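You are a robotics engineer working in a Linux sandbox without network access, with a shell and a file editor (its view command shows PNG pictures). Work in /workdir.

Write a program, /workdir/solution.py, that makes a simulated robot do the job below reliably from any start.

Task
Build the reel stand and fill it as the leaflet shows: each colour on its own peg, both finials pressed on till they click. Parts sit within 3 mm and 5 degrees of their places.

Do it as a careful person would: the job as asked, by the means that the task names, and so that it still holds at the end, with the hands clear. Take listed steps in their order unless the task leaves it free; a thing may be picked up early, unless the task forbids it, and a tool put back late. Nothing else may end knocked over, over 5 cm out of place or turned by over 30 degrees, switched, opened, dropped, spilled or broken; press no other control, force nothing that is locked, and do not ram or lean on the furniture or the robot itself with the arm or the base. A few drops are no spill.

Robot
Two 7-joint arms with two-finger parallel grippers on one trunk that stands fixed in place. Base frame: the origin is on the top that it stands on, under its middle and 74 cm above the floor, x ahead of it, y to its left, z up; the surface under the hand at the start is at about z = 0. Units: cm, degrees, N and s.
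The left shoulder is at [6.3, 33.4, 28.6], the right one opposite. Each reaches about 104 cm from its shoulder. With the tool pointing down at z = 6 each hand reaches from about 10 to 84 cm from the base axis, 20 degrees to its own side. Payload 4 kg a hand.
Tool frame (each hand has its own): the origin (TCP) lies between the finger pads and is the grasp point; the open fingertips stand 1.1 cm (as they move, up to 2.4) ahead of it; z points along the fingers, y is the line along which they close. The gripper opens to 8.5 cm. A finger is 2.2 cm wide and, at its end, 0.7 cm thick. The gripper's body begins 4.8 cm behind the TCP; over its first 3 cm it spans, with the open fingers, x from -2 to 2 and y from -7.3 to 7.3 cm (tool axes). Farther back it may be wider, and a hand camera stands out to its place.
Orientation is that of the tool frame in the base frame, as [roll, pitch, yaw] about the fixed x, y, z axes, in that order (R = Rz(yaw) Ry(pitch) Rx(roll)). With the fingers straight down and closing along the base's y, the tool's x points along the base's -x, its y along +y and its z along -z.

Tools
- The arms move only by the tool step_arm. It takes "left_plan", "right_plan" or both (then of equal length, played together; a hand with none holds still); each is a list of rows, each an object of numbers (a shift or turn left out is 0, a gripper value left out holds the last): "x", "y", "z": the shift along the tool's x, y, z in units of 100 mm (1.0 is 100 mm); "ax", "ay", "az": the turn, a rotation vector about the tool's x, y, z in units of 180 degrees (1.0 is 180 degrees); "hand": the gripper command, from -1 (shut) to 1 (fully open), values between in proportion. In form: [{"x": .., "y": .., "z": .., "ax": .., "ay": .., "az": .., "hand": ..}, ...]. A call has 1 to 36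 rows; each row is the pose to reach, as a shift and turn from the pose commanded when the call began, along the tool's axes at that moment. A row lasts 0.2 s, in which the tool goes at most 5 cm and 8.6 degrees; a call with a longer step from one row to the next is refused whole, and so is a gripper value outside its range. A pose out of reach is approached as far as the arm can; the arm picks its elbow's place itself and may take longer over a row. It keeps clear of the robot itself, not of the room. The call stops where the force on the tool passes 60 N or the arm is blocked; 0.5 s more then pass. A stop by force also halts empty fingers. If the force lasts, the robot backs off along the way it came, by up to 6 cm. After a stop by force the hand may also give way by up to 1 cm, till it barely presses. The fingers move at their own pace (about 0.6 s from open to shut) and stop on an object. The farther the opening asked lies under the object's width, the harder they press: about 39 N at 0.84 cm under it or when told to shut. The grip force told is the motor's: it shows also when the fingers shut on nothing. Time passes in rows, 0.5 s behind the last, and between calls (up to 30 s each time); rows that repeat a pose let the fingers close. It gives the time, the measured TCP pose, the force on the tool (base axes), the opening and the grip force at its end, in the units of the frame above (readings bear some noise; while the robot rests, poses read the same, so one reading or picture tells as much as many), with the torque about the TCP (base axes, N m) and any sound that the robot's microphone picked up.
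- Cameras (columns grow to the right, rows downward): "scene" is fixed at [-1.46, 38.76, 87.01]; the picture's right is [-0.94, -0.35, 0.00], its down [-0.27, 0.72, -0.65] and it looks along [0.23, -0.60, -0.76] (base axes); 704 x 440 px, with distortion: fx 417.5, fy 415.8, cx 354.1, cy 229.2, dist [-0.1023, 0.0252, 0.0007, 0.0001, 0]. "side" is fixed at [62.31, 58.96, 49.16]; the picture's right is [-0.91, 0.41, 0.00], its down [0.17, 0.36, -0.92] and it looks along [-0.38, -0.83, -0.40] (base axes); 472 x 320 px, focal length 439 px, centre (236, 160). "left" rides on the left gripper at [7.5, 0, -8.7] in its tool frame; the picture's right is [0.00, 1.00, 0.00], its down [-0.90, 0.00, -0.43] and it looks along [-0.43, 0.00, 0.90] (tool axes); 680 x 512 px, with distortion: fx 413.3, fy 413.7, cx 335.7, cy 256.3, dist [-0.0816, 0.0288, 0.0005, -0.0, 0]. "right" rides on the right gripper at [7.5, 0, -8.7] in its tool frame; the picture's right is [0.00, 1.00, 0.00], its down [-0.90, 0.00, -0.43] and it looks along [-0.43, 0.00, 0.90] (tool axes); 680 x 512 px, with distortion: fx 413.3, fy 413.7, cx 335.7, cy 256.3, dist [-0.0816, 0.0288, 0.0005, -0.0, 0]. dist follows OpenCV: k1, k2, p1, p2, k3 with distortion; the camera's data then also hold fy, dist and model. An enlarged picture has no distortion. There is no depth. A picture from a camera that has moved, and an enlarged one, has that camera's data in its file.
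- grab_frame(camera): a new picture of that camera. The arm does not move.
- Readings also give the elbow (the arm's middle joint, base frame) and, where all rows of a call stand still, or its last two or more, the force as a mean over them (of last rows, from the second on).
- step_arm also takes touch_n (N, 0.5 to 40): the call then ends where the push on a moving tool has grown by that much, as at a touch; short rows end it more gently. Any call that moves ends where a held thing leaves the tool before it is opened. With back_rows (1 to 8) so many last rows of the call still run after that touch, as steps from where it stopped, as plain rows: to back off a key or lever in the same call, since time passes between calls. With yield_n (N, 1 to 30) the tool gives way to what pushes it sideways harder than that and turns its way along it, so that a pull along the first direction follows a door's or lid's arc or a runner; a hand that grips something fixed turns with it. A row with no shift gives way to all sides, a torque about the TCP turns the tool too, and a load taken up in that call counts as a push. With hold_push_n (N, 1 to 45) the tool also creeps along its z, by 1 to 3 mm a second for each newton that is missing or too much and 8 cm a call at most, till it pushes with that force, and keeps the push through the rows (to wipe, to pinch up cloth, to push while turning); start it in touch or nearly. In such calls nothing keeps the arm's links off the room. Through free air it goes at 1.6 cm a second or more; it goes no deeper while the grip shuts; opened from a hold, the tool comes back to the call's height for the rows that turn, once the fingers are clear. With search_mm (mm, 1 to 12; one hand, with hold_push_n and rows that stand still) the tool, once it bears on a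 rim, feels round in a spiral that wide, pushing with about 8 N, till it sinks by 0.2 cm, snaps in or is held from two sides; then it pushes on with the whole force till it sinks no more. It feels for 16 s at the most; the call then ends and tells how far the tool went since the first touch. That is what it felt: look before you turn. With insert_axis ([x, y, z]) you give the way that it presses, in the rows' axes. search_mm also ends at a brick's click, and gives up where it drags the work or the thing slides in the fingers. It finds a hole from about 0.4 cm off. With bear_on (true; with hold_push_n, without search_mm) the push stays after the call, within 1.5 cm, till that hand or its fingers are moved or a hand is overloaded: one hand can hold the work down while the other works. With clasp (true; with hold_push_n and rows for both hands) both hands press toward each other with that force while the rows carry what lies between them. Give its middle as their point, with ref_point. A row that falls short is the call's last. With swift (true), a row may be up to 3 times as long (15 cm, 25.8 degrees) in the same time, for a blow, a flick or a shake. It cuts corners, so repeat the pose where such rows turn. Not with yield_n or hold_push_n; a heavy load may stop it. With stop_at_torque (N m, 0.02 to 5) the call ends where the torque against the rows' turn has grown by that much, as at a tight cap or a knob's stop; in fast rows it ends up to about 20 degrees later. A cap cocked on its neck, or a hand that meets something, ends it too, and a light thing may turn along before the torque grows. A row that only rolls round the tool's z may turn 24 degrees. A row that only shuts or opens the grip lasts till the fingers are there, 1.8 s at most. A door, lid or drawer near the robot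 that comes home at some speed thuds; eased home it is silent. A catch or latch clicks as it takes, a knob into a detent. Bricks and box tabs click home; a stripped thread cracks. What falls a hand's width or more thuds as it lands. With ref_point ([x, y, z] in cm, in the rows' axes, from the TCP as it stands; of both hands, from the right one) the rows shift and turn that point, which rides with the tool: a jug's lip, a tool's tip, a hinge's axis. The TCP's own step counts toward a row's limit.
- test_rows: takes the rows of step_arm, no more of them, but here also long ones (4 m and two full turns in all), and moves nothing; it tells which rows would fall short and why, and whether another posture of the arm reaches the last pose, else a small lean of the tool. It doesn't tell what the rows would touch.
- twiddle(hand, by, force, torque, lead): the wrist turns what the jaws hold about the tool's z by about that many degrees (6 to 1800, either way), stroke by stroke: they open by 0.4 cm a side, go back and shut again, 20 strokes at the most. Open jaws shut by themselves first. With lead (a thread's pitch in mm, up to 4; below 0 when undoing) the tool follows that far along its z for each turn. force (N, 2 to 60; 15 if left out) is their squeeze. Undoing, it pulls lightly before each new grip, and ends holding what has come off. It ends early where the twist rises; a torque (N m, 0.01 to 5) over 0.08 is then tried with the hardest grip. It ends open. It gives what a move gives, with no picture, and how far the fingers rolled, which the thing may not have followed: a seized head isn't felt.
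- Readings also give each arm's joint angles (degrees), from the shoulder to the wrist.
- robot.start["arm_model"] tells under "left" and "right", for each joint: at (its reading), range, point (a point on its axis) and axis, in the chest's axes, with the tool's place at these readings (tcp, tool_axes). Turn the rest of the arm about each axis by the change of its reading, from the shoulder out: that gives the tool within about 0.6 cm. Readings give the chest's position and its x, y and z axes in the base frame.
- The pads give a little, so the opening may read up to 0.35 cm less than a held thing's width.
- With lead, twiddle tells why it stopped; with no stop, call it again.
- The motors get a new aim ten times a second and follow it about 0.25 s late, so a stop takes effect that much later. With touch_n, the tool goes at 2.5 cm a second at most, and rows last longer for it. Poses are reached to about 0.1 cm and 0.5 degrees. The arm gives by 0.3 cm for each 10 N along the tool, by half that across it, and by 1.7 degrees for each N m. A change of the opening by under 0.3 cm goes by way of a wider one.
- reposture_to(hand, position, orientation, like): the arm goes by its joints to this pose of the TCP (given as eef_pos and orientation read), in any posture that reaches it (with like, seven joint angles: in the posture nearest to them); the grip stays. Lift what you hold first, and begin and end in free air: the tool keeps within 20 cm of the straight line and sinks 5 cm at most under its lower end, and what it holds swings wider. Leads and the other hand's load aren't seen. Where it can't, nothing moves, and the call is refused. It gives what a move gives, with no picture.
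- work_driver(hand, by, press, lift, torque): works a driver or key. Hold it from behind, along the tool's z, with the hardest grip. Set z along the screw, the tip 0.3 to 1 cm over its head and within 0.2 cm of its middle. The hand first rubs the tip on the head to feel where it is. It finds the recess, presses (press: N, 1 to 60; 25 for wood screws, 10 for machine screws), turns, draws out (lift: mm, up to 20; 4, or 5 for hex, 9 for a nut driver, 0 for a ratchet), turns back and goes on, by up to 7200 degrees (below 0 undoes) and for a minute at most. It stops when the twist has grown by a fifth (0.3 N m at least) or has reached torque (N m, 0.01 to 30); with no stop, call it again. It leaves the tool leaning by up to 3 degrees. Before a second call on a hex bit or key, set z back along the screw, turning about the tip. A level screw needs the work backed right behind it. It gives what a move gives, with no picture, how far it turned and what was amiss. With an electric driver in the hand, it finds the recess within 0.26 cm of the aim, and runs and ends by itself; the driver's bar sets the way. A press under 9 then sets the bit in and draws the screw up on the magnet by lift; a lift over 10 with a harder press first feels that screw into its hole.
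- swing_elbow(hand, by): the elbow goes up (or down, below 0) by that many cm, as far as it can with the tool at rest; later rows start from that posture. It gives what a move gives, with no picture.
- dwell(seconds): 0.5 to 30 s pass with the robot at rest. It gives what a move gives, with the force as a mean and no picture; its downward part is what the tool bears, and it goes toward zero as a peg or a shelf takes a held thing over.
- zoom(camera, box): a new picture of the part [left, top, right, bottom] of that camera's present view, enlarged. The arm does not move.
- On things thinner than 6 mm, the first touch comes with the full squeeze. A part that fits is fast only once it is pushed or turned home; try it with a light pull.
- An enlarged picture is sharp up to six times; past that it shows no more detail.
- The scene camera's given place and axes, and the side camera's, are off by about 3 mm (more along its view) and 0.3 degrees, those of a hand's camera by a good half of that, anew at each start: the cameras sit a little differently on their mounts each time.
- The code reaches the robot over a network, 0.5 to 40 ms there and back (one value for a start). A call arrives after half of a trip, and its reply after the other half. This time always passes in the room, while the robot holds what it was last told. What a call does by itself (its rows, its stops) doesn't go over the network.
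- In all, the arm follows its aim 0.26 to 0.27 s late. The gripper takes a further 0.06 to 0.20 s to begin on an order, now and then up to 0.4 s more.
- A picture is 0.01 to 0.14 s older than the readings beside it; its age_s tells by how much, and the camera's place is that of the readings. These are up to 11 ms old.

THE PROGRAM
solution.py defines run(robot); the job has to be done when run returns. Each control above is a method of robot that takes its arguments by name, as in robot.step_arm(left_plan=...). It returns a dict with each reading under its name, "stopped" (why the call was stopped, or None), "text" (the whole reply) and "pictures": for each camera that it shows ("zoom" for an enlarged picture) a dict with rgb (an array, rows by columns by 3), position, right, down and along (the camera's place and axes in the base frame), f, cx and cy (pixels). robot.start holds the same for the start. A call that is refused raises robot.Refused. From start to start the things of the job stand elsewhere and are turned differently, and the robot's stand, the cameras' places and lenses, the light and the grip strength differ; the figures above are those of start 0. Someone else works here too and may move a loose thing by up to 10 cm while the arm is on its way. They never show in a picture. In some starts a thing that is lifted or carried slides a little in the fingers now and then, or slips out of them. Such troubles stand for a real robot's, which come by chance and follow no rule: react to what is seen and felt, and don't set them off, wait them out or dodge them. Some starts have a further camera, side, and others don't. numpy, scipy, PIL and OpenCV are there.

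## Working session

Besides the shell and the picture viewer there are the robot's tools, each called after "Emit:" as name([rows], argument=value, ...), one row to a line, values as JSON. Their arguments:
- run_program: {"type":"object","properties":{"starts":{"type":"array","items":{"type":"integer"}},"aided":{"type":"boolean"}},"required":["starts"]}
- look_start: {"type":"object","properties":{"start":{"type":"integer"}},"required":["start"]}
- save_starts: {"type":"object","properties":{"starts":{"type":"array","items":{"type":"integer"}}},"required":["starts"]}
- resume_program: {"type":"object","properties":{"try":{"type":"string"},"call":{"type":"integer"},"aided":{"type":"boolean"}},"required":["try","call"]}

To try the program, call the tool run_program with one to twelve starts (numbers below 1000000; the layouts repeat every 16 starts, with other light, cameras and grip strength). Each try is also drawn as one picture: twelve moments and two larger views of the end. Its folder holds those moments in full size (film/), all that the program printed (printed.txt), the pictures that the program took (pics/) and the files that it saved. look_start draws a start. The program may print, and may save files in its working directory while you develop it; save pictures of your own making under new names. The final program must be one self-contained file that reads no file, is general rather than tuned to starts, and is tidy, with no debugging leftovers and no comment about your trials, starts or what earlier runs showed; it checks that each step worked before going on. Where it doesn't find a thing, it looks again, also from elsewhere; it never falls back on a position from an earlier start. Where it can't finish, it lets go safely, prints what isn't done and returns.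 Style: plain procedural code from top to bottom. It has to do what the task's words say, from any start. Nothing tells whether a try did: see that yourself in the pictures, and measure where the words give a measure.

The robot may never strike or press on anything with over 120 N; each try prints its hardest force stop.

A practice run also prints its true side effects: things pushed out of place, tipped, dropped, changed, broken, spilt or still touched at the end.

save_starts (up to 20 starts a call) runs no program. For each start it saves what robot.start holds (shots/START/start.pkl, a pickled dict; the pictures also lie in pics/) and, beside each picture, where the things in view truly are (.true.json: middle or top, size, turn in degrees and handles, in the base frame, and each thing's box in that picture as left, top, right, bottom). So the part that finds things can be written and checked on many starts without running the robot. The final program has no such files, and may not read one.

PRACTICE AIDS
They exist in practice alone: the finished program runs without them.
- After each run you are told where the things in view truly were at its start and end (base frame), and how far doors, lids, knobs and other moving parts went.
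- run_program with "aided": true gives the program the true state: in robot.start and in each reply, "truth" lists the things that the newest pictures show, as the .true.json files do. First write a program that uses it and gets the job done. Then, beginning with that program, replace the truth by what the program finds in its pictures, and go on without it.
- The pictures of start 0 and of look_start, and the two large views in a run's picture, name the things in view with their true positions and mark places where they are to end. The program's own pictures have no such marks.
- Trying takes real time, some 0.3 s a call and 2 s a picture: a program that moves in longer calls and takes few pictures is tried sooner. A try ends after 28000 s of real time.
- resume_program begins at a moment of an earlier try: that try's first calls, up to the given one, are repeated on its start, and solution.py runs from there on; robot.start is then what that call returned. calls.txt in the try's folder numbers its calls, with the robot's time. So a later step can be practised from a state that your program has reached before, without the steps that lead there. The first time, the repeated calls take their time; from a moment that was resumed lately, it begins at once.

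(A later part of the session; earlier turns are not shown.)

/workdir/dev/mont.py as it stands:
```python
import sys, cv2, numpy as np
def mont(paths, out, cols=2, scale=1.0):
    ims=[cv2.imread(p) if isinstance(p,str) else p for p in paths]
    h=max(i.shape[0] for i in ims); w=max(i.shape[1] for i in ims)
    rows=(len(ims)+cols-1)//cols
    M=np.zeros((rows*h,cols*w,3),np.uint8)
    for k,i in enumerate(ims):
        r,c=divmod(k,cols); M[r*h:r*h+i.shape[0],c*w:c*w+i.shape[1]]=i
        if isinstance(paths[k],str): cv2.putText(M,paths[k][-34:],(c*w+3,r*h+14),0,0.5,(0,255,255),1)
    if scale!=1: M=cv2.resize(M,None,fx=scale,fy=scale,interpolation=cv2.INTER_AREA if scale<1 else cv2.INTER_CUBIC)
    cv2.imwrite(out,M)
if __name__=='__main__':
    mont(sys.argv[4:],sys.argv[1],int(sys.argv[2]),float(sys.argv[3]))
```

```bash
cd /workdir; cat > dev/lib1.py <<'E'
import numpy as np, cv2, pickle, json
from scipy.spatial.transform import Rotation as Rot
np.set_printoptions(precision=2,suppress=True,linewidth=200)
S = {'cmd':{}}
SIDE={'left':1,'right':-1}
def rz(a):
    c,s=np.cos(np.radians(a)),np.sin(np.radians(a)); return np.array([[c,-s,0],[s,c,0],[0,0,1.]])
def ry(a):
    c,s=np.cos(np.radians(a)),np.sin(np.radians(a)); return np.array([[c,0,s],[0,1.,0],[-s,0,c]])
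def rx(a):
    c,s=np.cos(np.radians(a)),np.sin(np.radians(a)); return np.array([[1.,0,0],[0,c,-s],[0,s,c]])
def wrap(a): return (a+180)%360-180
def ik(h,p,R,swing=0):
    s=SIDE[h]; w=np.array(p,float)-30.95*R[:,2]-[6,33*s,28.6]; d=np.linalg.norm(w)
    c=(d*d-42.08**2-31.44**2)/(2*42.08*31.44)
    if abs(c)>1: return None
    q4=np.degrees(np.arccos(c))
    a=np.degrees(np.arctan2(31.44*np.sin(np.radians(q4)),42.08+31.44*c))
    U=rz(np.degrees(np.arctan2(w[1],w[0])))@ry(np.degrees(np.arccos(w[2]/d)))@rz(swing)@ry(-a)
    q1=np.degrees(np.arctan2(U[1,2],U[0,2])); q2=np.degrees(np.arccos(U[2,2])); q3=np.degrees(np.arctan2(U[2,1],-U[2,0]))
    if abs(q3)>90: q1,q2,q3=wrap(q1+180),-q2,wrap(q3+180)
    V=(U@ry(q4)).T@R@rz(180)
    q5=np.degrees(np.arctan2(V[1,2],V[0,2])); q6=np.degrees(np.arccos(V[2,2])); q7=np.degrees(np.arctan2(V[2,1],-V[2,0]))
    if abs(q5)>100: q5,q6,q7=wrap(q5+180),-q6,wrap(q7+180)
    return np.array([-s*q1,q2,s*q3,q4,s*q5,q6,s*q7])
def note(r):
    S['r'] = r
    return r
def pose(h):
    r = S['r']
    return np.array(r[h+'_eef_pos'], float), Rot.from_euler('xyz', r[h+'_orientation'], degrees=True).as_matrix()
def init(robot):
    S['robot']=robot; note(robot.start)
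    for h in SIDE: S['cmd'][h]=pose(h)
def tool(heading=180, pitch=0, roll=0):
    "heading: direction of tool x (camera side); pitch>0: fingers point toward the camera side"
    return rz(heading)@ry(-pitch)@rx(roll)@np.diag([1.,-1,-1])
def rep(tag,h,p,R):
    r=S['r']; q, Q = pose(h)
    print(tag, h, np.round(p,2), 'err', np.round(q-p,2), Rot.from_matrix(Q@R.T).as_rotvec(degrees=True), r['stopped'], 'F', r[h+'_wrist_force'], 'w', r[h+'_grip_width'], 'J', np.round(r[h+'_joint angles']), 't', r['time'])
def go(h, p, R, step=4.0, hand=None, hold=0, quiet=False, **kw):
    p=np.array(p,float); p0,R0=S['cmd'][h]
    d = R0.T @ (p-p0); w = Rot.from_matrix(R0.T @ R).as_rotvec(degrees=True)
    n = max(1, int(np.ceil(1.58*max(np.linalg.norm(d)/step, np.linalg.norm(w)/8.3))))
    rows=[]
    for i in list(range(1,n+1))+[n]*hold:
        a=.5-.5*np.cos(np.pi*i/n)
        row = dict(zip(('x','y','z','ax','ay','az'), map(float, list(d*a/10)+list(w*a/180))))
        if hand is not None: row['hand'] = hand
        rows.append(row)
    r = note(S['robot'].step_arm(**{h+'_plan': rows}, **kw))
    S['cmd'][h]=(p,R) if not r['stopped'] else pose(h)
    if not quiet or r['stopped']: rep('go',h,p,R)
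    return r
def repo(h,p,R,quiet=False):
    q=ik(h,p,R); p=np.array(p,float)
    try:
        note(S['robot'].reposture_to(hand=h,position=[float(v) for v in p],orientation=[float(v) for v in Rot.from_matrix(R).as_euler('xyz',degrees=True)],like=[float(v) for v in q]))
    except S['robot'].Refused as e:
        print('refused',p,q,e); return False
    S['cmd'][h]=(p,R)
    if not quiet: rep('repo',h,p,R); print('     ik',np.round(q))
    return True
def snap(cam, name, box=None):
    r = (S['robot'].grab_frame(camera=cam) if box is None else S['robot'].zoom(camera=cam, box=[int(v) for v in box]))
    S['truth']=r.get('truth'); r['state']={k:v for k,v in S['r'].items() if k!='pictures'}; r['cmd']=dict(S['cmd'])
    pic = r['pictures'][cam if box is None else 'zoom']
    pickle.dump(r, open(name+'.pkl', 'wb'))
    cv2.imwrite(name+'.png', pic['rgb'][..., ::-1])
    return pic
def aim(target,dist,R,up=10):
    "TCP so that the camera sees target `up` degrees above the picture's middle"
    a=np.radians(25.5-up)
    return np.array(target,float)-R@(np.array([7.5,0,-8.7])+dist*np.array([-np.sin(a),0,np.cos(a)]))
E
cat dev/lib1.py > solution.py; cat >> solution.py <<'E'
def run(robot):
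    init(robot)
    B=[30.4,-2.6,1.8]
    k=0
    for h,heads in (('left',(180,-135,-90,-45,0,45,90)),('right',(180,135,90,45,0,-45,-90))):
        for i,hd in enumerate(heads):
            R=tool(hd,(15,0,25)[i%3],0)
            p=aim(B,(42,44,40)[i%3],R)
            if repo(h,p,R):
                note(robot.dwell(seconds=1.0)); rep('dwell',h,p,R)
                snap(h,'cal_%s_%d'%(h,i))
        if h=='left': repo(h,[35,40,30],tool(90))
    p,R=S['cmd']['right']
    for d in ([.05,0,0],[.1,0,0],[.2,0,0],[.1,0,0],[0,0,0],[0,.1,0],[0,.2,0],[0,0,0],[0,0,-5],[0,-15,0],[0,0,0]):
        go('right',p+d,R)
    note(robot.dwell(seconds=1.0)); rep('dwell',h,p,R)
E
```

```text
(no output)
```

Emit:
run_program(starts=[3], aided=true)

```text
start 3: the program ran to its end; ended at 96 s after 55 calls; force stops 0; side effects: none; picture: runs/004_start3/film.png
truly, at the start (base frame, cm): reel stand base middle [30.4, -2.6, 0.9], turned -90.0 degrees; stepped cheek middle [35.5, -19.7, 8.4], turned -97.0 degrees; stepped cheek middle [22.6, -27.6, 8.4], turned -81.0 degrees; peg rail middle [30.6, 13.7, 2.2], turned 0.0 degrees; peg rail middle [28.4, 22.3, 2.2], turned 12.0 degrees; peg rail middle [30.2, 36.4, 2.2], turned -170.0 degrees; white thread reel middle [56.9, -28.7, 2.2], turned -17.0 degrees; grey thread reel middle [35.2, -29.4, 2.2], turned -39.0 degrees; brown thread reel middle [6.2, -14.9, 2.2], turned 110.0 degrees; black thread reel middle [57.5, -42.8, 2.2], turned -174.0 degrees; teal thread reel middle [46.2, -54.5, 2.2], turned -10.0 degrees; blue thread reel middle [41.0, -27.8, 2.2], turned -45.0 degrees; purple thread reel middle [16.8, -35.4, 2.2], turned 88.0 degrees; pink thread reel middle [14.9, -16.4, 2.2], turned 109.0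 degrees; red thread reel middle [23.4, -39.9, 2.2], turned -92.0 degrees; orange thread reel middle [27.3, -48.7, 2.2], turned 17.0 degrees
truly, at the end (base frame, cm): reel stand base middle [30.4, -2.6, 0.9], turned -90.0 degrees; stepped cheek middle [35.5, -19.7, 8.4], turned -97.0 degrees; stepped cheek middle [22.6, -27.6, 8.4], turned -81.0 degrees; peg rail middle [30.6, 13.7, 2.2], turned 0.0 degrees; peg rail middle [28.4, 22.3, 2.2], turned 12.0 degrees; peg rail middle [30.2, 36.4, 2.2], turned -170.0 degrees; white thread reel middle [56.9, -28.7, 2.2], turned -17.0 degrees; grey thread reel middle [35.2, -29.4, 2.2], turned -39.0 degrees; brown thread reel middle [6.2, -14.9, 2.2], turned 110.0 degrees; black thread reel middle [57.5, -42.8, 2.2], turned -174.0 degrees; teal thread reel middle [46.2, -54.5, 2.2], turned -10.0 degrees; blue thread reel middle [41.0, -27.8, 2.2], turned -45.0 degrees; purple thread reel middle [16.8, -35.4, 2.2], turned 88.0 degrees; pink thread reel middle [14.9, -16.4, 2.2], turned 109.0 degrees; red thread reel middle [23.4, -39.9, 2.2], turned -92.0 degrees; yellow thread reel middle [39.9, -45.1, 2.2], turned 153.0 degrees
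] [0.13 0.01 0.24] None F [-1.0, -0.3, 0.3] w 8.52 J [  81.   24.    2.   82.   20.   88. -127.] t 79.3
     ik [  80.   24.   -0.   82.   20.   89. -128.]
dwell right [23.53  4.27 30.2 ] err [-0.01  0.02 -0.01] [0.13 0.01 0.24] None F [0.6, 0.7, -0.6] w 8.52 J [  81.   24.    2.   82.   20.   88. -127.] t 80.8
repo right [30.4   2.03 33.45] err [ 0.01 -0.03  0.02] [ 0.2   0.1  -0.03] None F [-0.3, -0.6, 0.7] w 8.52 J [  61.   26.    1.   70.    7.   97. -150.] t 82.7
     ik [  60.   26.   -0.   70.    7.   97. -150.]
dwell right [30.4   2.03 33.45] err [0.02 0.   0.01] [0.1 0.  0.1] None F [0.7, -0.3, 0.2] w 8.52 J [  61.   26.    1.   70.    7.   97. -150.] t 84.2
go right [30.45  2.03 33.45] err [-0.03  0.    0.02] [0.1 0.  0.1] None F [-0.2, -0.8, 0.4] w 8.52 J [  61.   26.    1.   70.    7.   97. -150.] t 85.0
go right [30.5   2.03 33.45] err [0.05 0.06 0.01] [0.1 0.  0.1] None F [0.5, 0.2, 0.1] w 8.52 J [  61.   26.    1.   70.    7.   97. -150.] t 85.7
go right [30.6   2.03 33.45] err [ 0.04  0.07 -0.01] [0.1 0.  0.1] None F [-0.1, 0.3, -0.9] w 8.52 J [  61.   26.    1.   70.    7.   97. -150.] t 86.5
go right [30.5   2.03 33.45] err [ 0.03  0.07 -0.03] [0.1 0.  0.1] None F [0.6, 0.8, -0.2] w 8.52 J [  61.   26.    1.   70.    7.   97. -150.] t 87.2
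go right [30.4   2.03 33.45] err [ 0.03  0.1  -0.12] [0.1 0.  0.1] None F [0.2, 0.3, 0.5] w 8.52 J [  61.   26.    1.   70.    7.   97. -150.] t 87.9
go right [30.4   2.13 33.45] err [ 0.04 -0.01 -0.11] [0.1 0.  0.1] None F [-0.2, 0.7, -0.1] w 8.52 J [  61.   26.    1.   70.    7.   97. -150.] t 88.7
go right [30.4   2.23 33.45] err [ 0.04 -0.02 -0.11] [0.1 0.  0.1] None F [-0.1, 0.0, 0.5] w 8.52 J [  61.   26.    1.   70.    7.   97. -150.] t 89.4
go right [30.4   2.03 33.45] err [ 0.11 -0.07 -0.04] [0.1 0.  0.1] None F [-0.2, -0.2, -0.4] w 8.52 J [  61.   26.    1.   70.    7.   97. -150.] t 90.1
go right [30.4   2.03 28.45] err [ 0.25 -0.2  -0.12] [-0.  -0.   0.1] None F [-0.5, 0.9, 0.2] w 8.52 J [  61.   27.    1.   78.    7.   88. -150.] t 91.1
go right [ 30.4  -12.97  33.45] err [ 0.02  0.02 -0.25] [0.2 0.  0. ] None F [-0.2, -0.1, 0.2] w 8.52 J [  52.    9.    4.   94.    9.   88. -139.] t 93.0
go right [30.4   2.03 33.45] err [ 0.03 -0.02 -0.12] [-0.   0.   0.1] None F [0.1, 0.8, 0.6] w 8.52 J [  61.   26.    1.   70.    7.   97. -150.] t 94.9
dwell right [30.4   2.03 33.45] err [ 0.03 -0.03 -0.13] [0.1 0.  0.1] None F [0.4, 0.1, -0.2] w 8.52 J [  61.   26.    1.   70.    7.   97. -150.] t 96.4
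```

```bash
cd /workdir; grep -v ' ik ' runs/004_start3/printed.txt | grep -v ^go | cut -c1-150 | head -12; python3 dev/mont.py view/a.png 4 0.5 runs/004_start3/cal*.png; python3 - <<'E'
import pickle,glob,numpy as np
from scipy.spatial.transform import Rotation as Rot
np.set_printoptions(precision=2,suppress=True,linewidth=200)
for f in sorted(glob.glob('runs/004_start3/cal*.pkl')):
    r=pickle.load(open(f,'rb'));h=f.split('_')[-2];c=r['pictures'][h];d=r['state']
    R=Rot.from_euler('xyz',d[h+'_orientation'],degrees=True).as_matrix()
    C=np.c_[c['right'],c['down'],c['along']]
    a=np.radians(25.5);M=np.array([[0,1,0],[-np.cos(a),0,-np.sin(a)],[-np.sin(a),0,np.cos(a)]]).T
    Rc=C@M.T
    print(f[-12:],R.T@(c['position']-d[h+'_eef_pos']),Rot.from_matrix(Rc@R.T).as_rotvec(degrees=True), 'world diff',c['position']-Rc@[7.5,0,-8.7]-d[h+'_eef_pos'],d[h+'_eef_pos'])
E
```

```text
repo left [35.03 -2.6  33.45] err [-0.05  0.01 -0.04] [-0.19  0.1   0.05] None F [0.2, -0.8, -0.6] w 8.53 J [ 44.  28.   1.  66. -11.  97. 137.] t 1.4
dwell left [35.03 -2.6  33.45] err [-0.04  0.01 -0.04] [-0.19  0.2   0.05] None F [-0.6, -0.1, 0.5] w 8.53 J [ 44.  28.   1.  66. -11.  97. 137.] t 3.
repo left [27.39 -5.61 35.5 ] err [-0.01  0.02 -0.02] [ 0.21  0.07 -0.1 ] None F [0.1, -0.2, -0.4] w 8.53 J [62. 18.  1. 76. -0. 86. 75.] t 6.8
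dwell left [27.39 -5.61 35.5 ] err [ 0.01  0.02 -0.02] [ 0.21  0.07 -0.1 ] None F [0.7, -0.5, -0.2] w 8.53 J [62. 18.  1. 76. -0. 86. 75.] t 8.3
repo left [30.4   7.12 30.2 ] err [ 0.01 -0.01 -0.01] [ 0.   -0.09  0.04] None F [-0.4, -0.2, 0.6] w 8.53 J [ 35.  -2.   7. 115. -26.  57.  75.] t 10.
dwell left [30.4   7.12 30.2 ] err [ 0.02 -0.01 -0.02] [ 0.1  -0.09 -0.06] None F [-0.4, -0.2, -0.4] w 8.53 J [ 35.  -2.   7. 115. -26.  57.  75.] t 1
repo left [27.13  0.67 33.45] err [-0.05 -0.02  0.01] [-0.   -0.14  0.03] None F [-0.2, 0.3, 0.4] w 8.53 J [ 49.   1. -11. 103.   5.  62. -17.] t 17.6
dwell left [27.13  0.67 33.45] err [-0.04 -0.01 -0.  ] [-0.   -0.14  0.03] None F [-0.2, 0.0, -1.0] w 8.53 J [ 49.   1. -11. 103.   5.  62. -17.] t 19
repo left [34.66 -2.6  35.5 ] err [ 0.05 -0.01 -0.06] [-0.  -0.1 -0. ] None F [0.0, 0.3, 0.0] w 8.53 J [ 51.  20.  -0.  73.   0.  87. -51.] t 21.6
dwell left [34.66 -2.6  35.5 ] err [ 0.03  0.   -0.04] [-0.  -0.1 -0.1] None F [0.6, -0.5, 0.8] w 8.53 J [ 51.  20.  -0.  73.   0.  87. -51.] t 23.1
repo left [23.53 -9.47 30.2 ] err [-0.02 -0.01 -0.03] [-0.14  0.14 -0.1 ] None F [0.8, 0.0, -0.1] w 8.53 J [  81.   31.    1.   71.   20.   93. -127.]
dwell left [23.53 -9.47 30.2 ] err [ 0.    0.   -0.02] [-0.14  0.14 -0.1 ] None F [-0.7, -0.7, 0.5] w 8.53 J [  81.   31.    1.   71.   20.   93. -127
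l_left_0.pkl [ 7.47 -0.02 -8.74] [-0.04 -0.07  0.05] world diff [ 0.05 -0.02  0.03] [34.99, -2.59, 33.41]
l_left_1.pkl [ 7.49  0.02 -8.69] [-0.08 -0.04 -0.02] world diff [ 0.    0.   -0.01] [27.4, -5.59, 35.48]
l_left_2.pkl [ 7.49 -0.02 -8.72] [-0.04 -0.02 -0.02] world diff [0.03 0.01 0.01] [30.42, 7.11, 30.18]
l_left_3.pkl [ 7.53 -0.01 -8.68] [-0.03 -0.06  0.01] world diff [ 0.04 -0.03 -0.02] [27.09, 0.66, 33.45]
l_left_4.pkl [ 7.54 -0.01 -8.71] [-0.05 -0.05  0.01] world diff [0.04 0.   0.  ] [34.69, -2.6, 35.46]
l_left_5.pkl [ 7.53  0.04 -8.68] [ 0.01 -0.04 -0.03] world diff [ 0.06 -0.01 -0.01] [23.53, -9.47, 30.18]
l_left_6.pkl [ 7.49  0.01 -8.72] [ 0.02 -0.05  0.05] world diff [ 0.02 -0.01  0.01] [30.35, -7.24, 33.44]
_right_0.pkl [ 7.54 -0.15 -8.85] [-0.09 -0.02  0.04] world diff [ 0.01 -0.16  0.16] [35.04, -2.59, 33.45]
_right_1.pkl [ 7.38 -0.08 -8.84] [-0.06 -0.04 -0.03] world diff [ 0.03 -0.16  0.15] [27.37, 0.43, 35.53]
_right_2.pkl [ 7.42  0.04 -8.88] [-0.02 -0.03  0.03] world diff [ 0.05 -0.15  0.13] [30.36, -12.33, 30.2]
_right_3.pkl [ 7.47  0.07 -8.83] [ 0.   -0.02 -0.01] world diff [ 0.01 -0.09  0.11] [27.09, -5.94, 33.46]
_right_4.pkl [ 7.52  0.13 -8.83] [ 0.   -0.1  -0.04] world diff [ 0.04 -0.13  0.12] [34.65, -2.58, 35.5]
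_right_5.pkl [ 7.67  0.05 -8.79] [-0.09 -0.03 -0.  ] world diff [ 0.05 -0.13  0.15] [23.52, 4.29, 30.19]
_right_6.pkl [ 7.65 -0.01 -8.81] [-0.08 -0.   -0.02] world diff [ 0.01 -0.13  0.14] [30.42, 2.03, 33.46]
```

View /workdir/view/a.png

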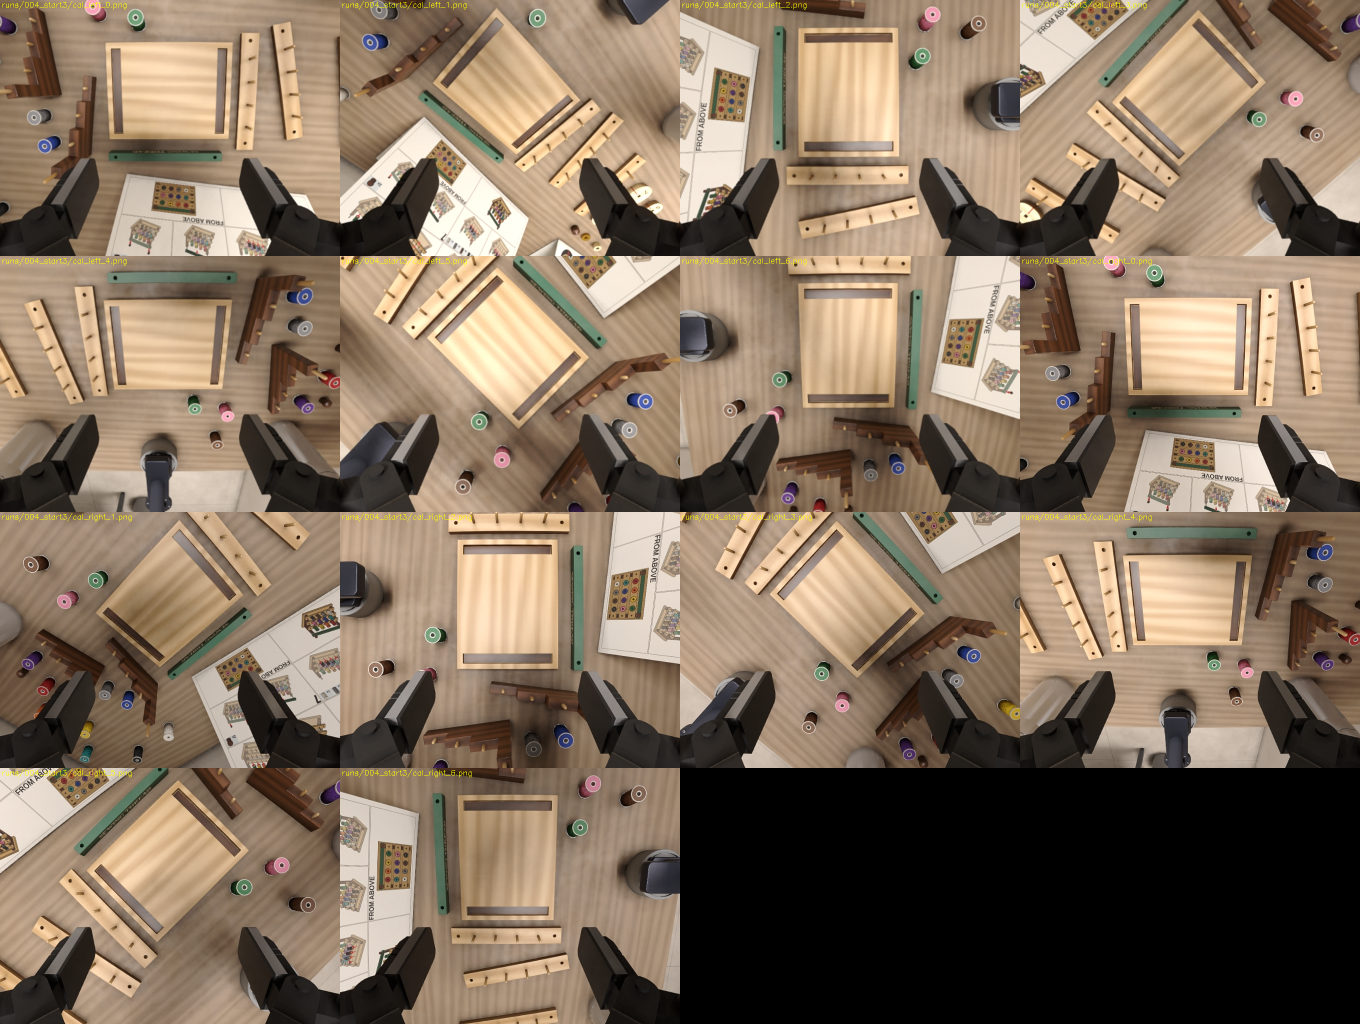

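```bash
cd /workdir; cat > dev/vis0.py <<'E'
import sys; sys.path.insert(0,'/workdir/dev')
from lib1 import *
import glob
from scipy.optimize import least_squares
a_=np.radians(25.5)
MOUNT=np.array([[0,1,0],[-np.cos(a_),0,-np.sin(a_)],[-np.sin(a_),0,np.cos(a_)]]).T
def load(f):
    r=pickle.load(open(f,'rb')); c=list(r['pictures'].values())[0]
    C=np.c_[c['right'],c['down'],c['along']]; u,_,vt=np.linalg.svd(C); C=u@vt
    v=dict(img=c['rgb'].astype(np.float32),p=np.array(c['position']),C=C,f=c['f'],fy=c.get('fy',c['f']),cx=c['cx'],cy=c['cy'],dist=np.array(c.get('dist',np.zeros(5))),r=r,name=f)
    v['R']=C@MOUNT.T; v['tcp']=v['p']-v['R']@[7.5,0,-8.7]
    return v
def proj(v,P,cal=None):
    C,p=v['C'],v['p']
    if cal is not None: p=p+C@cal[:3]; C=C@Rot.from_rotvec(cal[3:6],degrees=True).as_matrix()
    X=(np.asarray(P,float)-p)@C; x,y=X[...,0]/X[...,2],X[...,1]/X[...,2]
    k1,k2,p1,p2,k3=v['dist']; r=x*x+y*y; g=1+r*(k1+r*(k2+r*k3))
    return np.stack([v['f']*(x*g+2*p1*x*y+p2*(r+2*x*x))+v['cx'],v['fy']*(y*g+p1*(r+2*y*y)+2*p2*x*y)+v['cy']],-1)
def seg(a,b,n,m=0.06):
    a,b=np.array(a,float),np.array(b,float); t=np.linspace(m,1-m,n)[:,None]
    return np.c_[a+t*(b-a),np.tile((b-a)/np.linalg.norm(b-a),(n,1))]
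def rect(x0,x1,y0,y1,z,nx,ny):
    return np.r_[seg([x0,y0,z],[x1,y0,z],nx),seg([x1,y0,z],[x1,y1,z],ny),seg([x1,y1,z],[x0,y1,z],nx),seg([x0,y1,z],[x0,y0,z],ny)]
def circ(x,y,z,r,n):
    t=np.arange(n)*2*np.pi/n
    return np.c_[x+r*np.cos(t),y+r*np.sin(t),np.full(n,z),-np.sin(t),np.cos(t),np.zeros(n)]
def put(E,x,y,yaw):
    R=rz(yaw); return np.c_[E[:,:3]@R.T+[x,y,0],E[:,3:]@R.T]
def search(v,E,cal,rng):
    uv=proj(v,E[:,:3],cal); t=proj(v,E[:,:3]+.01*E[:,3:6],cal)-uv; t/=np.linalg.norm(t,axis=1)[:,None]+1e-12
    n=np.c_[-t[:,1],t[:,0]]; s=np.arange(-rng-1,rng+1.01,.25)
    prof=0
    for o in (-1,0,1):
        g=(uv[:,None]+o*t[:,None]+s[None,:,None]*n[:,None]).astype(np.float32)
        prof=prof+cv2.remap(v['img'],g[...,0],g[...,1],cv2.INTER_CUBIC)/3
    G=np.linalg.norm(prof[:,6:]-prof[:,:-6],axis=2); s=s[3:-3]
    k=np.argmax(G[:,1:-1],1)+1; i=np.arange(len(G))
    a,b,c=G[i,k-1],G[i,k],G[i,k+1]; d=s[k]+.25*np.clip(.5*(a-c)/(a-2*b+c-1e-9),-1,1)
    H,W=v['img'].shape[:2]
    ok=(b>12)&(b>=a)&(b>=c)&(uv[:,0]>5)&(uv[:,0]<W-5)&(uv[:,1]>5)&(uv[:,1]<H-5)
    if v['dist'][0]: ok&=(uv[:,1]<305)|(abs(uv[:,0]-336)<115)
    return uv+d[:,None]*n,n,ok
def fit(V,fn,x,prior=None,rngs=(8,5,3,2,2)):
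    x0=np.array(x,float);x=x0.copy()
    for rng in rngs:
        M=[search(v,*fn(x,v),rng) for v in V]
        def res(x,split=False):
            o=[]
            for v,(q,n,ok) in zip(V,M):
                E,cal=fn(x,v); o.append(np.nan_to_num(((proj(v,E[:,:3],cal)-q)*n).sum(1)[ok]))
            return o if split else np.concatenate(o+[(x-x0)*1e-3 if prior is None else (x-x0)*prior])
        s=least_squares(res,x,loss='cauchy',f_scale=max(.3,rng/6),diff_step=None); x=s.x
    o=res(x,True)
    print('resid',np.array([np.median(abs(r))*1.48 for r in o]),[len(r) for r in o])
    return x,np.sqrt(np.diag(np.linalg.pinv(s.jac.T@s.jac)))*.3
def draw(v,E,cal=None,k=2):
    im=cv2.resize(v['img'][...,::-1].astype(np.uint8),None,fx=k,fy=k,interpolation=cv2.INTER_CUBIC)
    for u in proj(v,E[:,:3],cal):
        if np.isfinite(u).all() and abs(u).max()<3000: cv2.circle(im,(int(((u[0]+.5)*k-.5)*16),int(((u[1]+.5)*k-.5)*16)),14,(255,255,0),-1,cv2.LINE_AA,4)
    return im
E
cat > dev/t1.py <<'E'
from vis0 import *
np.set_printoptions(precision=3)
def base(d):
    L,W,a,b,c,z=d
    return np.r_[rect(-L,L,-W,W,z,30,30),rect(a-b,a+b,-c,c,z,4,30),rect(-a-b,-a+b,-c,c,z,4,30)]
for mode in ('cam','read'):
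  for h in ('left','right'):
    V=[load(f) for f in sorted(glob.glob(f'runs/004_start3/cal_{h}*.pkl'))]
    if mode=='read':
        for v in V:
            d=v['r']['state'];R=Rot.from_euler('xyz',d[h+'_orientation'],degrees=True).as_matrix()
            v['p']=d[h+'_eef_pos']+R@[7.5,0,-8.7];v['C']=R@MOUNT
    fn=lambda x,v:(put(base(x[9:]),*x[:3]),x[3:9])
    x,sd=fit(V,fn,[30.4,-2.6,-90]+[0]*6+[12.5,9.7,10.5,.97,8.58,1.8])
    print(mode,h,x);print('   sd',sd)
E
python3 dev/t1.py
```

```text
resid [0.176 0.178 0.262 0.176 0.167 0.204 0.284] [256, 256, 256, 256, 256, 256, 256]
cam left [ 30.436  -2.588 -89.828  -0.073   0.067   0.131   0.009   0.054   0.01   12.446   9.65   10.462   0.947   8.526   1.724]
   sd [0.002 0.001 0.175 0.03  0.03  0.123 0.044 0.06  0.169 0.035 0.027 0.03  0.003 0.025 0.01 ]
resid [0.162 0.236 0.191 0.144 0.161 0.179 0.24 ] [256, 256, 256, 256, 256, 256, 256]
cam right [ 30.429  -2.712 -89.919   0.11    0.122   0.238   0.219   0.032  -0.018  12.468   9.663  10.488   0.958   8.55    1.871]
   sd [0.002 0.001 0.163 0.028 0.029 0.119 0.044 0.056 0.157 0.034 0.027 0.029 0.003 0.024 0.01 ]
resid [0.446 0.204 0.242 0.115 0.206 0.187 0.333] [256, 256, 256, 256, 256, 256, 256]
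read left [ 30.376  -2.562 -90.662   0.045   0.097   0.164   0.076  -0.245   0.792  12.426   9.63   10.446   0.944   8.508   1.766]
   sd [0.002 0.001 0.187 0.03  0.031 0.122 0.046 0.062 0.18  0.035 0.027 0.029 0.003 0.024 0.011]
resid [0.226 0.264 0.174 0.599 0.19  0.178 0.336] [256, 256, 256, 256, 256, 256, 256]
read right [ 30.382  -2.537 -88.611   0.257   0.162  -0.16    0.209   0.044  -1.345  12.582   9.75   10.583   0.967   8.63    1.756]
   sd [0.002 0.001 0.181 0.03  0.031 0.129 0.047 0.061 0.175 0.037 0.029 0.031 0.003 0.026 0.012]
```

```bash
cd /workdir; cat >> dev/lib1.py <<'E'
def zoomat(h,name,P,half):
    c=S['robot'].grab_frame(camera=h)['pictures'][h] if S.get('ct')!=S['r']['time'] else S['c']
    S['c']=c;S['ct']=S['r']['time']
    X=(np.array(P,float)-c['position'])@np.c_[c['right'],c['down'],c['along']]
    x,y=X[:2]/X[2]; g=1-.0816*(x*x+y*y)
    u,v=c['f']*x*g+c['cx'],c['f']*y*g+c['cy']; a=half/X[2]*c['f']; b=a*.753
    u=np.clip(u,a,679-a);v=np.clip(v,b,511-b)
    return snap(h,name,(u-a,v-b,u+a,v+b))
E
cat dev/lib1.py > solution.py; cat >> solution.py <<'E'
def run(robot):
    init(robot)
    h='left'
    R=tool(90,40); p=aim([35.5,-19.7,8],28,R,5); repo(h,p+[0,0,10],R,True); go(h,p,R,quiet=True)
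    snap(h,'ck0'); zoomat(h,'ck0a',[43,-20.6,15],4); zoomat(h,'ck0b',[34.5,-19.6,6],4)
    go(h,p+[0,0,15],R,quiet=True)
    R=tool(-90,40); p=aim([30.6,13.7,2],26,R,12); repo(h,p+[0,0,15],R,True); go(h,p,R,quiet=True)
    snap(h,'rl0'); zoomat(h,'rl0a',[30.6,13.7,2],4)
    go(h,p+[0,0,15],R,quiet=True)
    R=tool(180,-25); p=aim([41,11,1.2],22,R,5); repo(h,p+[0,0,10],R,True); go(h,p,R,quiet=True)
    snap(h,'top'); zoomat(h,'topa',[40,13.7,1.2],4); zoomat(h,'topb',[41.5,8,1.8],4.5)
    go(h,p+[0,0,15],R,quiet=True)
    # right gripper seen by left camera
    R=tool(90,64.5); repo(h,[30,10,34],R,True)
    repo('right',[30,-14,28],tool(-90),True)
    for i,g in enumerate((1,0,-.5,-1)):
        go('right',[30,-14,28],tool(-90),hand=g,hold=3); snap(h,'gr%d'%i); snap('right','own%d'%i)
    repo('right',[30,-14,28],tool(0),True); snap(h,'gr4')
    go('right',[30,-14,28],tool(0),hand=1,hold=3,quiet=True)
    repo(h,[35,40,30],tool(90),True)
    h='right'
    R=tool(-20,25); p=aim([15,-15,2],26,R,12); repo(h,p+[0,0,15],R,True)
    R=tool(40,30); p=aim([15,-15,2],26,R,12); repo(h,p+[0,0,15],R,True); go(h,p,R,quiet=True)
    snap(h,'re0'); zoomat(h,'re0a',[14.9,-16.4,2.2],4.5)
    go(h,p+[0,0,15],R,quiet=True)
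    R=tool(180); p=np.array([30,-2.,25]); repo(h,p,R)
    for step,hold in ((4,0),(4,5),(1,0),(1,5),(.4,0)):
        print('step',step,'hold',hold)
        for d in ([0,0,-5],[0,0,0]): go(h,p+d,R,step=step,hold=hold)
    print('touch'); go(h,p+[0,0,-5],R,touch_n=5)
    for d in ([0,0,-5],[0,0,-5],[.1,0,-5],[0,0,-5]): go(h,p+d,R,hold=5)
    for d in ([0,0,-5],[.1,0,-5],[0,0,-6]): repo(h,p+d,R)
E
```

```text
(no output)
```

Emit:
run_program(starts=[3], aided=true)

```text
start 3: the program crashed; ended at 0 s after 0 calls; force stops 0; side effects: none; picture: runs/005_start3/film.png
truly, at the start (base frame, cm): reel stand base middle [30.4, -2.6, 0.9], turned -90.0 degrees; stepped cheek middle [35.5, -19.7, 8.4], turned -97.0 degrees; stepped cheek middle [22.6, -27.6, 8.4], turned -81.0 degrees; peg rail middle [30.6, 13.7, 2.2], turned 0.0 degrees; peg rail middle [28.4, 22.3, 2.2], turned 12.0 degrees; peg rail middle [30.2, 36.4, 2.2], turned -170.0 degrees; white thread reel middle [56.9, -28.7, 2.2], turned -17.0 degrees; grey thread reel middle [35.2, -29.4, 2.2], turned -39.0 degrees; brown thread reel middle [6.2, -14.9, 2.2], turned 110.0 degrees; black thread reel middle [57.5, -42.8, 2.2], turned -174.0 degrees; teal thread reel middle [46.2, -54.5, 2.2], turned -10.0 degrees; blue thread reel middle [41.0, -27.8, 2.2], turned -45.0 degrees; purple thread reel middle [16.8, -35.4, 2.2], turned 88.0 degrees; pink thread reel middle [14.9, -16.4, 2.2], turned 109.0 degrees; red thread reel middle [23.4, -39.9, 2.2], turned -92.0 degrees; orange thread reel middle [27.3, -48.7, 2.2], turned 17.0 degrees
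truly, at the end (base frame, cm): reel stand base middle [30.4, -2.6, 0.9], turned -90.0 degrees; stepped cheek middle [35.5, -19.7, 8.4], turned -97.0 degrees; stepped cheek middle [22.6, -27.6, 8.4], turned -81.0 degrees; peg rail middle [30.6, 13.7, 2.2], turned 0.0 degrees; peg rail middle [28.4, 22.3, 2.2], turned 12.0 degrees; peg rail middle [30.2, 36.4, 2.2], turned -170.0 degrees; white thread reel middle [56.9, -28.7, 2.2], turned -17.0 degrees; grey thread reel middle [35.2, -29.4, 2.2], turned -39.0 degrees; brown thread reel middle [6.2, -14.9, 2.2], turned 110.0 degrees; black thread reel middle [57.5, -42.8, 2.2], turned -174.0 degrees; teal thread reel middle [46.2, -54.5, 2.2], turned -10.0 degrees; blue thread reel middle [41.0, -27.8, 2.2], turned -45.0 degrees; purple thread reel middle [16.8, -35.4, 2.2], turned 88.0 degrees; pink thread reel middle [14.9, -16.4, 2.2], turned 109.0 degrees; red thread reel middle [23.4, -39.9, 2.2], turned -92.0 degrees; orange thread reel middle [27.3, -48.7, 2.2], turned 17.0 degrees
Traceback (most recent call last):
  File "solution.py", line 86, in run
    R=tool(90,40); p=aim([35.5,-19.7,8],28,R,5); repo(h,p+[0,0,10],R,True); go(h,p,R,quiet=True)
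                                                 ~~~~^^^^^^^^^^^^^^^^^^^^^
  File "solution.py", line 58, in repo
    note(S['robot'].reposture_to(hand=h,position=[float(v) for v in p],orientation=[float(v) for v in Rot.from_matrix(R).as_euler('xyz',degrees=True)],like=[float(v) for v in q]))
                                                                                                                                                                               ^
TypeError: 'NoneType' object is not iterable
```

```bash
cd /workdir; sed -i 's/tool(90,40)/tool(90,-40)/; s/tool(-90,40)/tool(90,-40)/; s/tool(180,-25)/tool(180,25)/; s/tool(90,64.5); repo(h,\[30,10,34\]/tool(90,-64.5); repo(h,[36,2,32]/; s/R=tool(-20,25); p=aim(\[15,-15,2\],26,R,12); repo(h,p+\[0,0,15\],R,True)//; s/tool(40,30)/tool(40,-30)/; s/\[30,-14,28\]/[36,-20,28]/g' solution.py; python3 - <<'E'
import sys; sys.path.insert(0,'dev')
from lib1 import *
for h,R,t,d,u in (('left',tool(90,-40),[35.5,-19.7,8],28,5),('left',tool(90,-40),[30.6,13.7,2],26,12),('left',tool(180,25),[41,11,1.2],22,5),('right',tool(40,-30),[15,-15,2],26,12)):
    p=aim(t,d,R,u);print(p,ik(h,p,R))
print(ik('left',[36,2,32],tool(90,-64.5)))
E
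```

```text
[35.5  -6.67 19.94] [ 33.83  21.4    0.   118.72 -67.92  35.18 -67.58]
[30.6  23.26 15.62] [-22.43  19.71   0.   137.02 -48.37  52.64 -27.35]
[45.85 11.   12.08] [ 22.57  47.24   0.    75.58  -9.46  80.6  160.92]
[ 20.4  -10.47  17.08] [ 51.05  27.42  -0.   107.18  -5.69  75.01  -8.12]
[  5.83  13.78   0.   126.4  -77.12  67.08 -43.77]
```

Emit:
run_program(starts=[3], aided=true)

```text
start 3: the program ran to its end; ended at 120 s after 63 calls; force stops 0; side effects: none; picture: runs/006_start3/film.png
truly, at the start (base frame, cm): reel stand base middle [30.4, -2.6, 0.9], turned -90.0 degrees; stepped cheek middle [35.5, -19.7, 8.4], turned -97.0 degrees; stepped cheek middle [22.6, -27.6, 8.4], turned -81.0 degrees; peg rail middle [30.6, 13.7, 2.2], turned 0.0 degrees; peg rail middle [28.4, 22.3, 2.2], turned 12.0 degrees; peg rail middle [30.2, 36.4, 2.2], turned -170.0 degrees; white thread reel middle [56.9, -28.7, 2.2], turned -17.0 degrees; grey thread reel middle [35.2, -29.4, 2.2], turned -39.0 degrees; brown thread reel middle [6.2, -14.9, 2.2], turned 110.0 degrees; black thread reel middle [57.5, -42.8, 2.2], turned -174.0 degrees; teal thread reel middle [46.2, -54.5, 2.2], turned -10.0 degrees; blue thread reel middle [41.0, -27.8, 2.2], turned -45.0 degrees; purple thread reel middle [16.8, -35.4, 2.2], turned 88.0 degrees; pink thread reel middle [14.9, -16.4, 2.2], turned 109.0 degrees; red thread reel middle [23.4, -39.9, 2.2], turned -92.0 degrees; orange thread reel middle [27.3, -48.7, 2.2], turned 17.0 degrees
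truly, at the end (base frame, cm): reel stand base middle [30.4, -2.6, 0.9], turned -90.0 degrees; stepped cheek middle [35.5, -19.7, 8.4], turned -97.0 degrees; stepped cheek middle [22.6, -27.6, 8.4], turned -81.0 degrees; peg rail middle [30.6, 13.7, 2.2], turned 0.0 degrees; peg rail middle [28.4, 22.3, 2.2], turned 12.0 degrees; peg rail middle [30.2, 36.4, 2.2], turned -170.0 degrees; white thread reel middle [56.9, -28.7, 2.2], turned -17.0 degrees; grey thread reel middle [35.2, -29.4, 2.2], turned -39.0 degrees; brown thread reel middle [6.2, -14.9, 2.2], turned 110.0 degrees; black thread reel middle [57.5, -42.8, 2.2], turned -174.0 degrees; teal thread reel middle [46.2, -54.5, 2.2], turned -10.0 degrees; blue thread reel middle [41.0, -27.8, 2.2], turned -45.0 degrees; purple thread reel middle [16.8, -35.4, 2.2], turned 88.0 degrees; pink thread reel middle [14.9, -16.4, 2.2], turned 109.0 degrees; red thread reel middle [23.4, -39.9, 2.2], turned -92.0 degrees; orange thread reel middle [27.3, -48.7, 2.2], turned 17.0 degrees
5. 127.] t 84.3
step 4 hold 5
go right [30. -2. 20.] err [-0.05 -0.14 -0.15] [-0.   0.  -0.2] None F [-0.2, -0.6, 0.0] w 8.51 J [ 50.  18.  -2. 106.   1.  56. 127.] t 86.2
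go right [30. -2. 25.] err [-0.08  0.    0.04] [-0.   0.  -0.1] None F [0.1, -1.1, -0.5] w 8.51 J [ 50.  15.  -3. 100.   1.  65. 127.] t 88.2
step 1 hold 0
go right [30. -2. 20.] err [ 0.03 -0.05 -0.08] [-0.   0.  -0.1] None F [-0.1, -0.2, 0.2] w 8.51 J [ 51.  18.  -1. 106.   0.  56. 128.] t 90.3
go right [30. -2. 25.] err [-0.09 -0.03 -0.07] [-0.   0.  -0.2] None F [-0.4, 0.3, 0.5] w 8.51 J [ 51.  15.  -2. 100.   0.  65. 127.] t 92.5
step 1 hold 5
go right [30. -2. 20.] err [-0.03  0.03 -0.05] [-0.   0.  -0.2] None F [-0.4, -0.1, 0.2] w 8.51 J [ 50.  18.  -2. 106.   1.  56. 127.] t 95.6
go right [30. -2. 25.] err [-0.02 -0.03 -0.02] [-0.   0.  -0.2] None F [0.0, 0.0, -0.3] w 8.51 J [ 50.  15.  -3. 100.   1.  65. 127.] t 98.7
step 0.4 hold 0
go right [30. -2. 20.] err [ 0.03  0.06 -0.03] [-0.   0.  -0.1] None F [-0.6, -0.6, -0.6] w 8.51 J [ 51.  18.  -1. 106.   0.  56. 127.] t 103.3
go right [30. -2. 25.] err [0.02 0.03 0.  ] [-0.   0.  -0.2] None F [1.2, -0.3, 0.4] w 8.51 J [ 51.  15.  -2. 100.   0.  65. 127.] t 107.8
touch
go right [30. -2. 20.] err [ 0.08 -0.04  0.07] [-0.   0.  -0.2] None F [0.1, 0.3, -0.3] w 8.51 J [ 50.  18.  -2. 106.   1.  56. 127.] t 110.3
go right [30. -2. 20.] err [ 0.09 -0.02  0.1 ] [-0.   0.  -0.2] None F [0.6, 0.8, -0.2] w 8.51 J [ 50.  18.  -2. 106.   1.  56. 127.] t 112.1
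go right [30. -2. 20.] err [ 0.09 -0.02  0.1 ] [-0.   0.  -0.2] None F [0.0, -0.7, 0.8] w 8.51 J [ 50.  18.  -2. 106.   1.  56. 127.] t 113.8
go right [30.1 -2.  20. ] err [-0.03  0.09 -0.01] [-0.   0.  -0.2] None F [-0.3, 0.7, 0.4] w 8.51 J [ 50.  18.  -2. 106.   1.  56. 127.] t 115.5
go right [30. -2. 20.] err [-0.06  0.05  0.03] [-0.   0.  -0.2] None F [-0.2, -0.4, -0.2] w 8.51 J [ 50.  18.  -2. 106.   1.  56. 127.] t 117.3
repo right [30. -2. 20.] err [-0.06  0.05  0.04] [-0.   0.  -0.2] None F [0.6, 0.7, -0.5] w 8.51 J [ 50.  18.  -2. 106.   1.  56. 127.] t 118.1
     ik [ 52.  18.  -0. 106.  -0.  56. 128.]
repo right [30.1 -2.  20. ] err [-0.03  0.03  0.02] [-0.   0.  -0.2] None F [0.5, -0.2, -0.6] w 8.51 J [ 50.  18.  -2. 106.   1.  56. 127.] t 118.8
     ik [ 52.  18.  -0. 106.  -0.  56. 128.]
repo right [30. -2. 19.] err [-0.01 -0.02  0.02] [-0.   0.  -0.1] None F [0.7, -0.5, -0.3] w 8.51 J [ 50.  19.  -3. 107.   1.  54. 127.] t 119.7
     ik [ 52.  19.  -0. 107.  -0.  54. 128.]
```

```bash
cd /workdir; python3 dev/mont.py view/a.png 3 0.7 runs/006_start3/{ck0,ck0a,ck0b,rl0a,topa,topb,re0,re0a,gr4}.png; python3 dev/mont.py view/b.png 3 0.7 runs/006_start3/{gr0,gr1,gr2,own0,own1,own3}.png
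```

```text
(no output)
```

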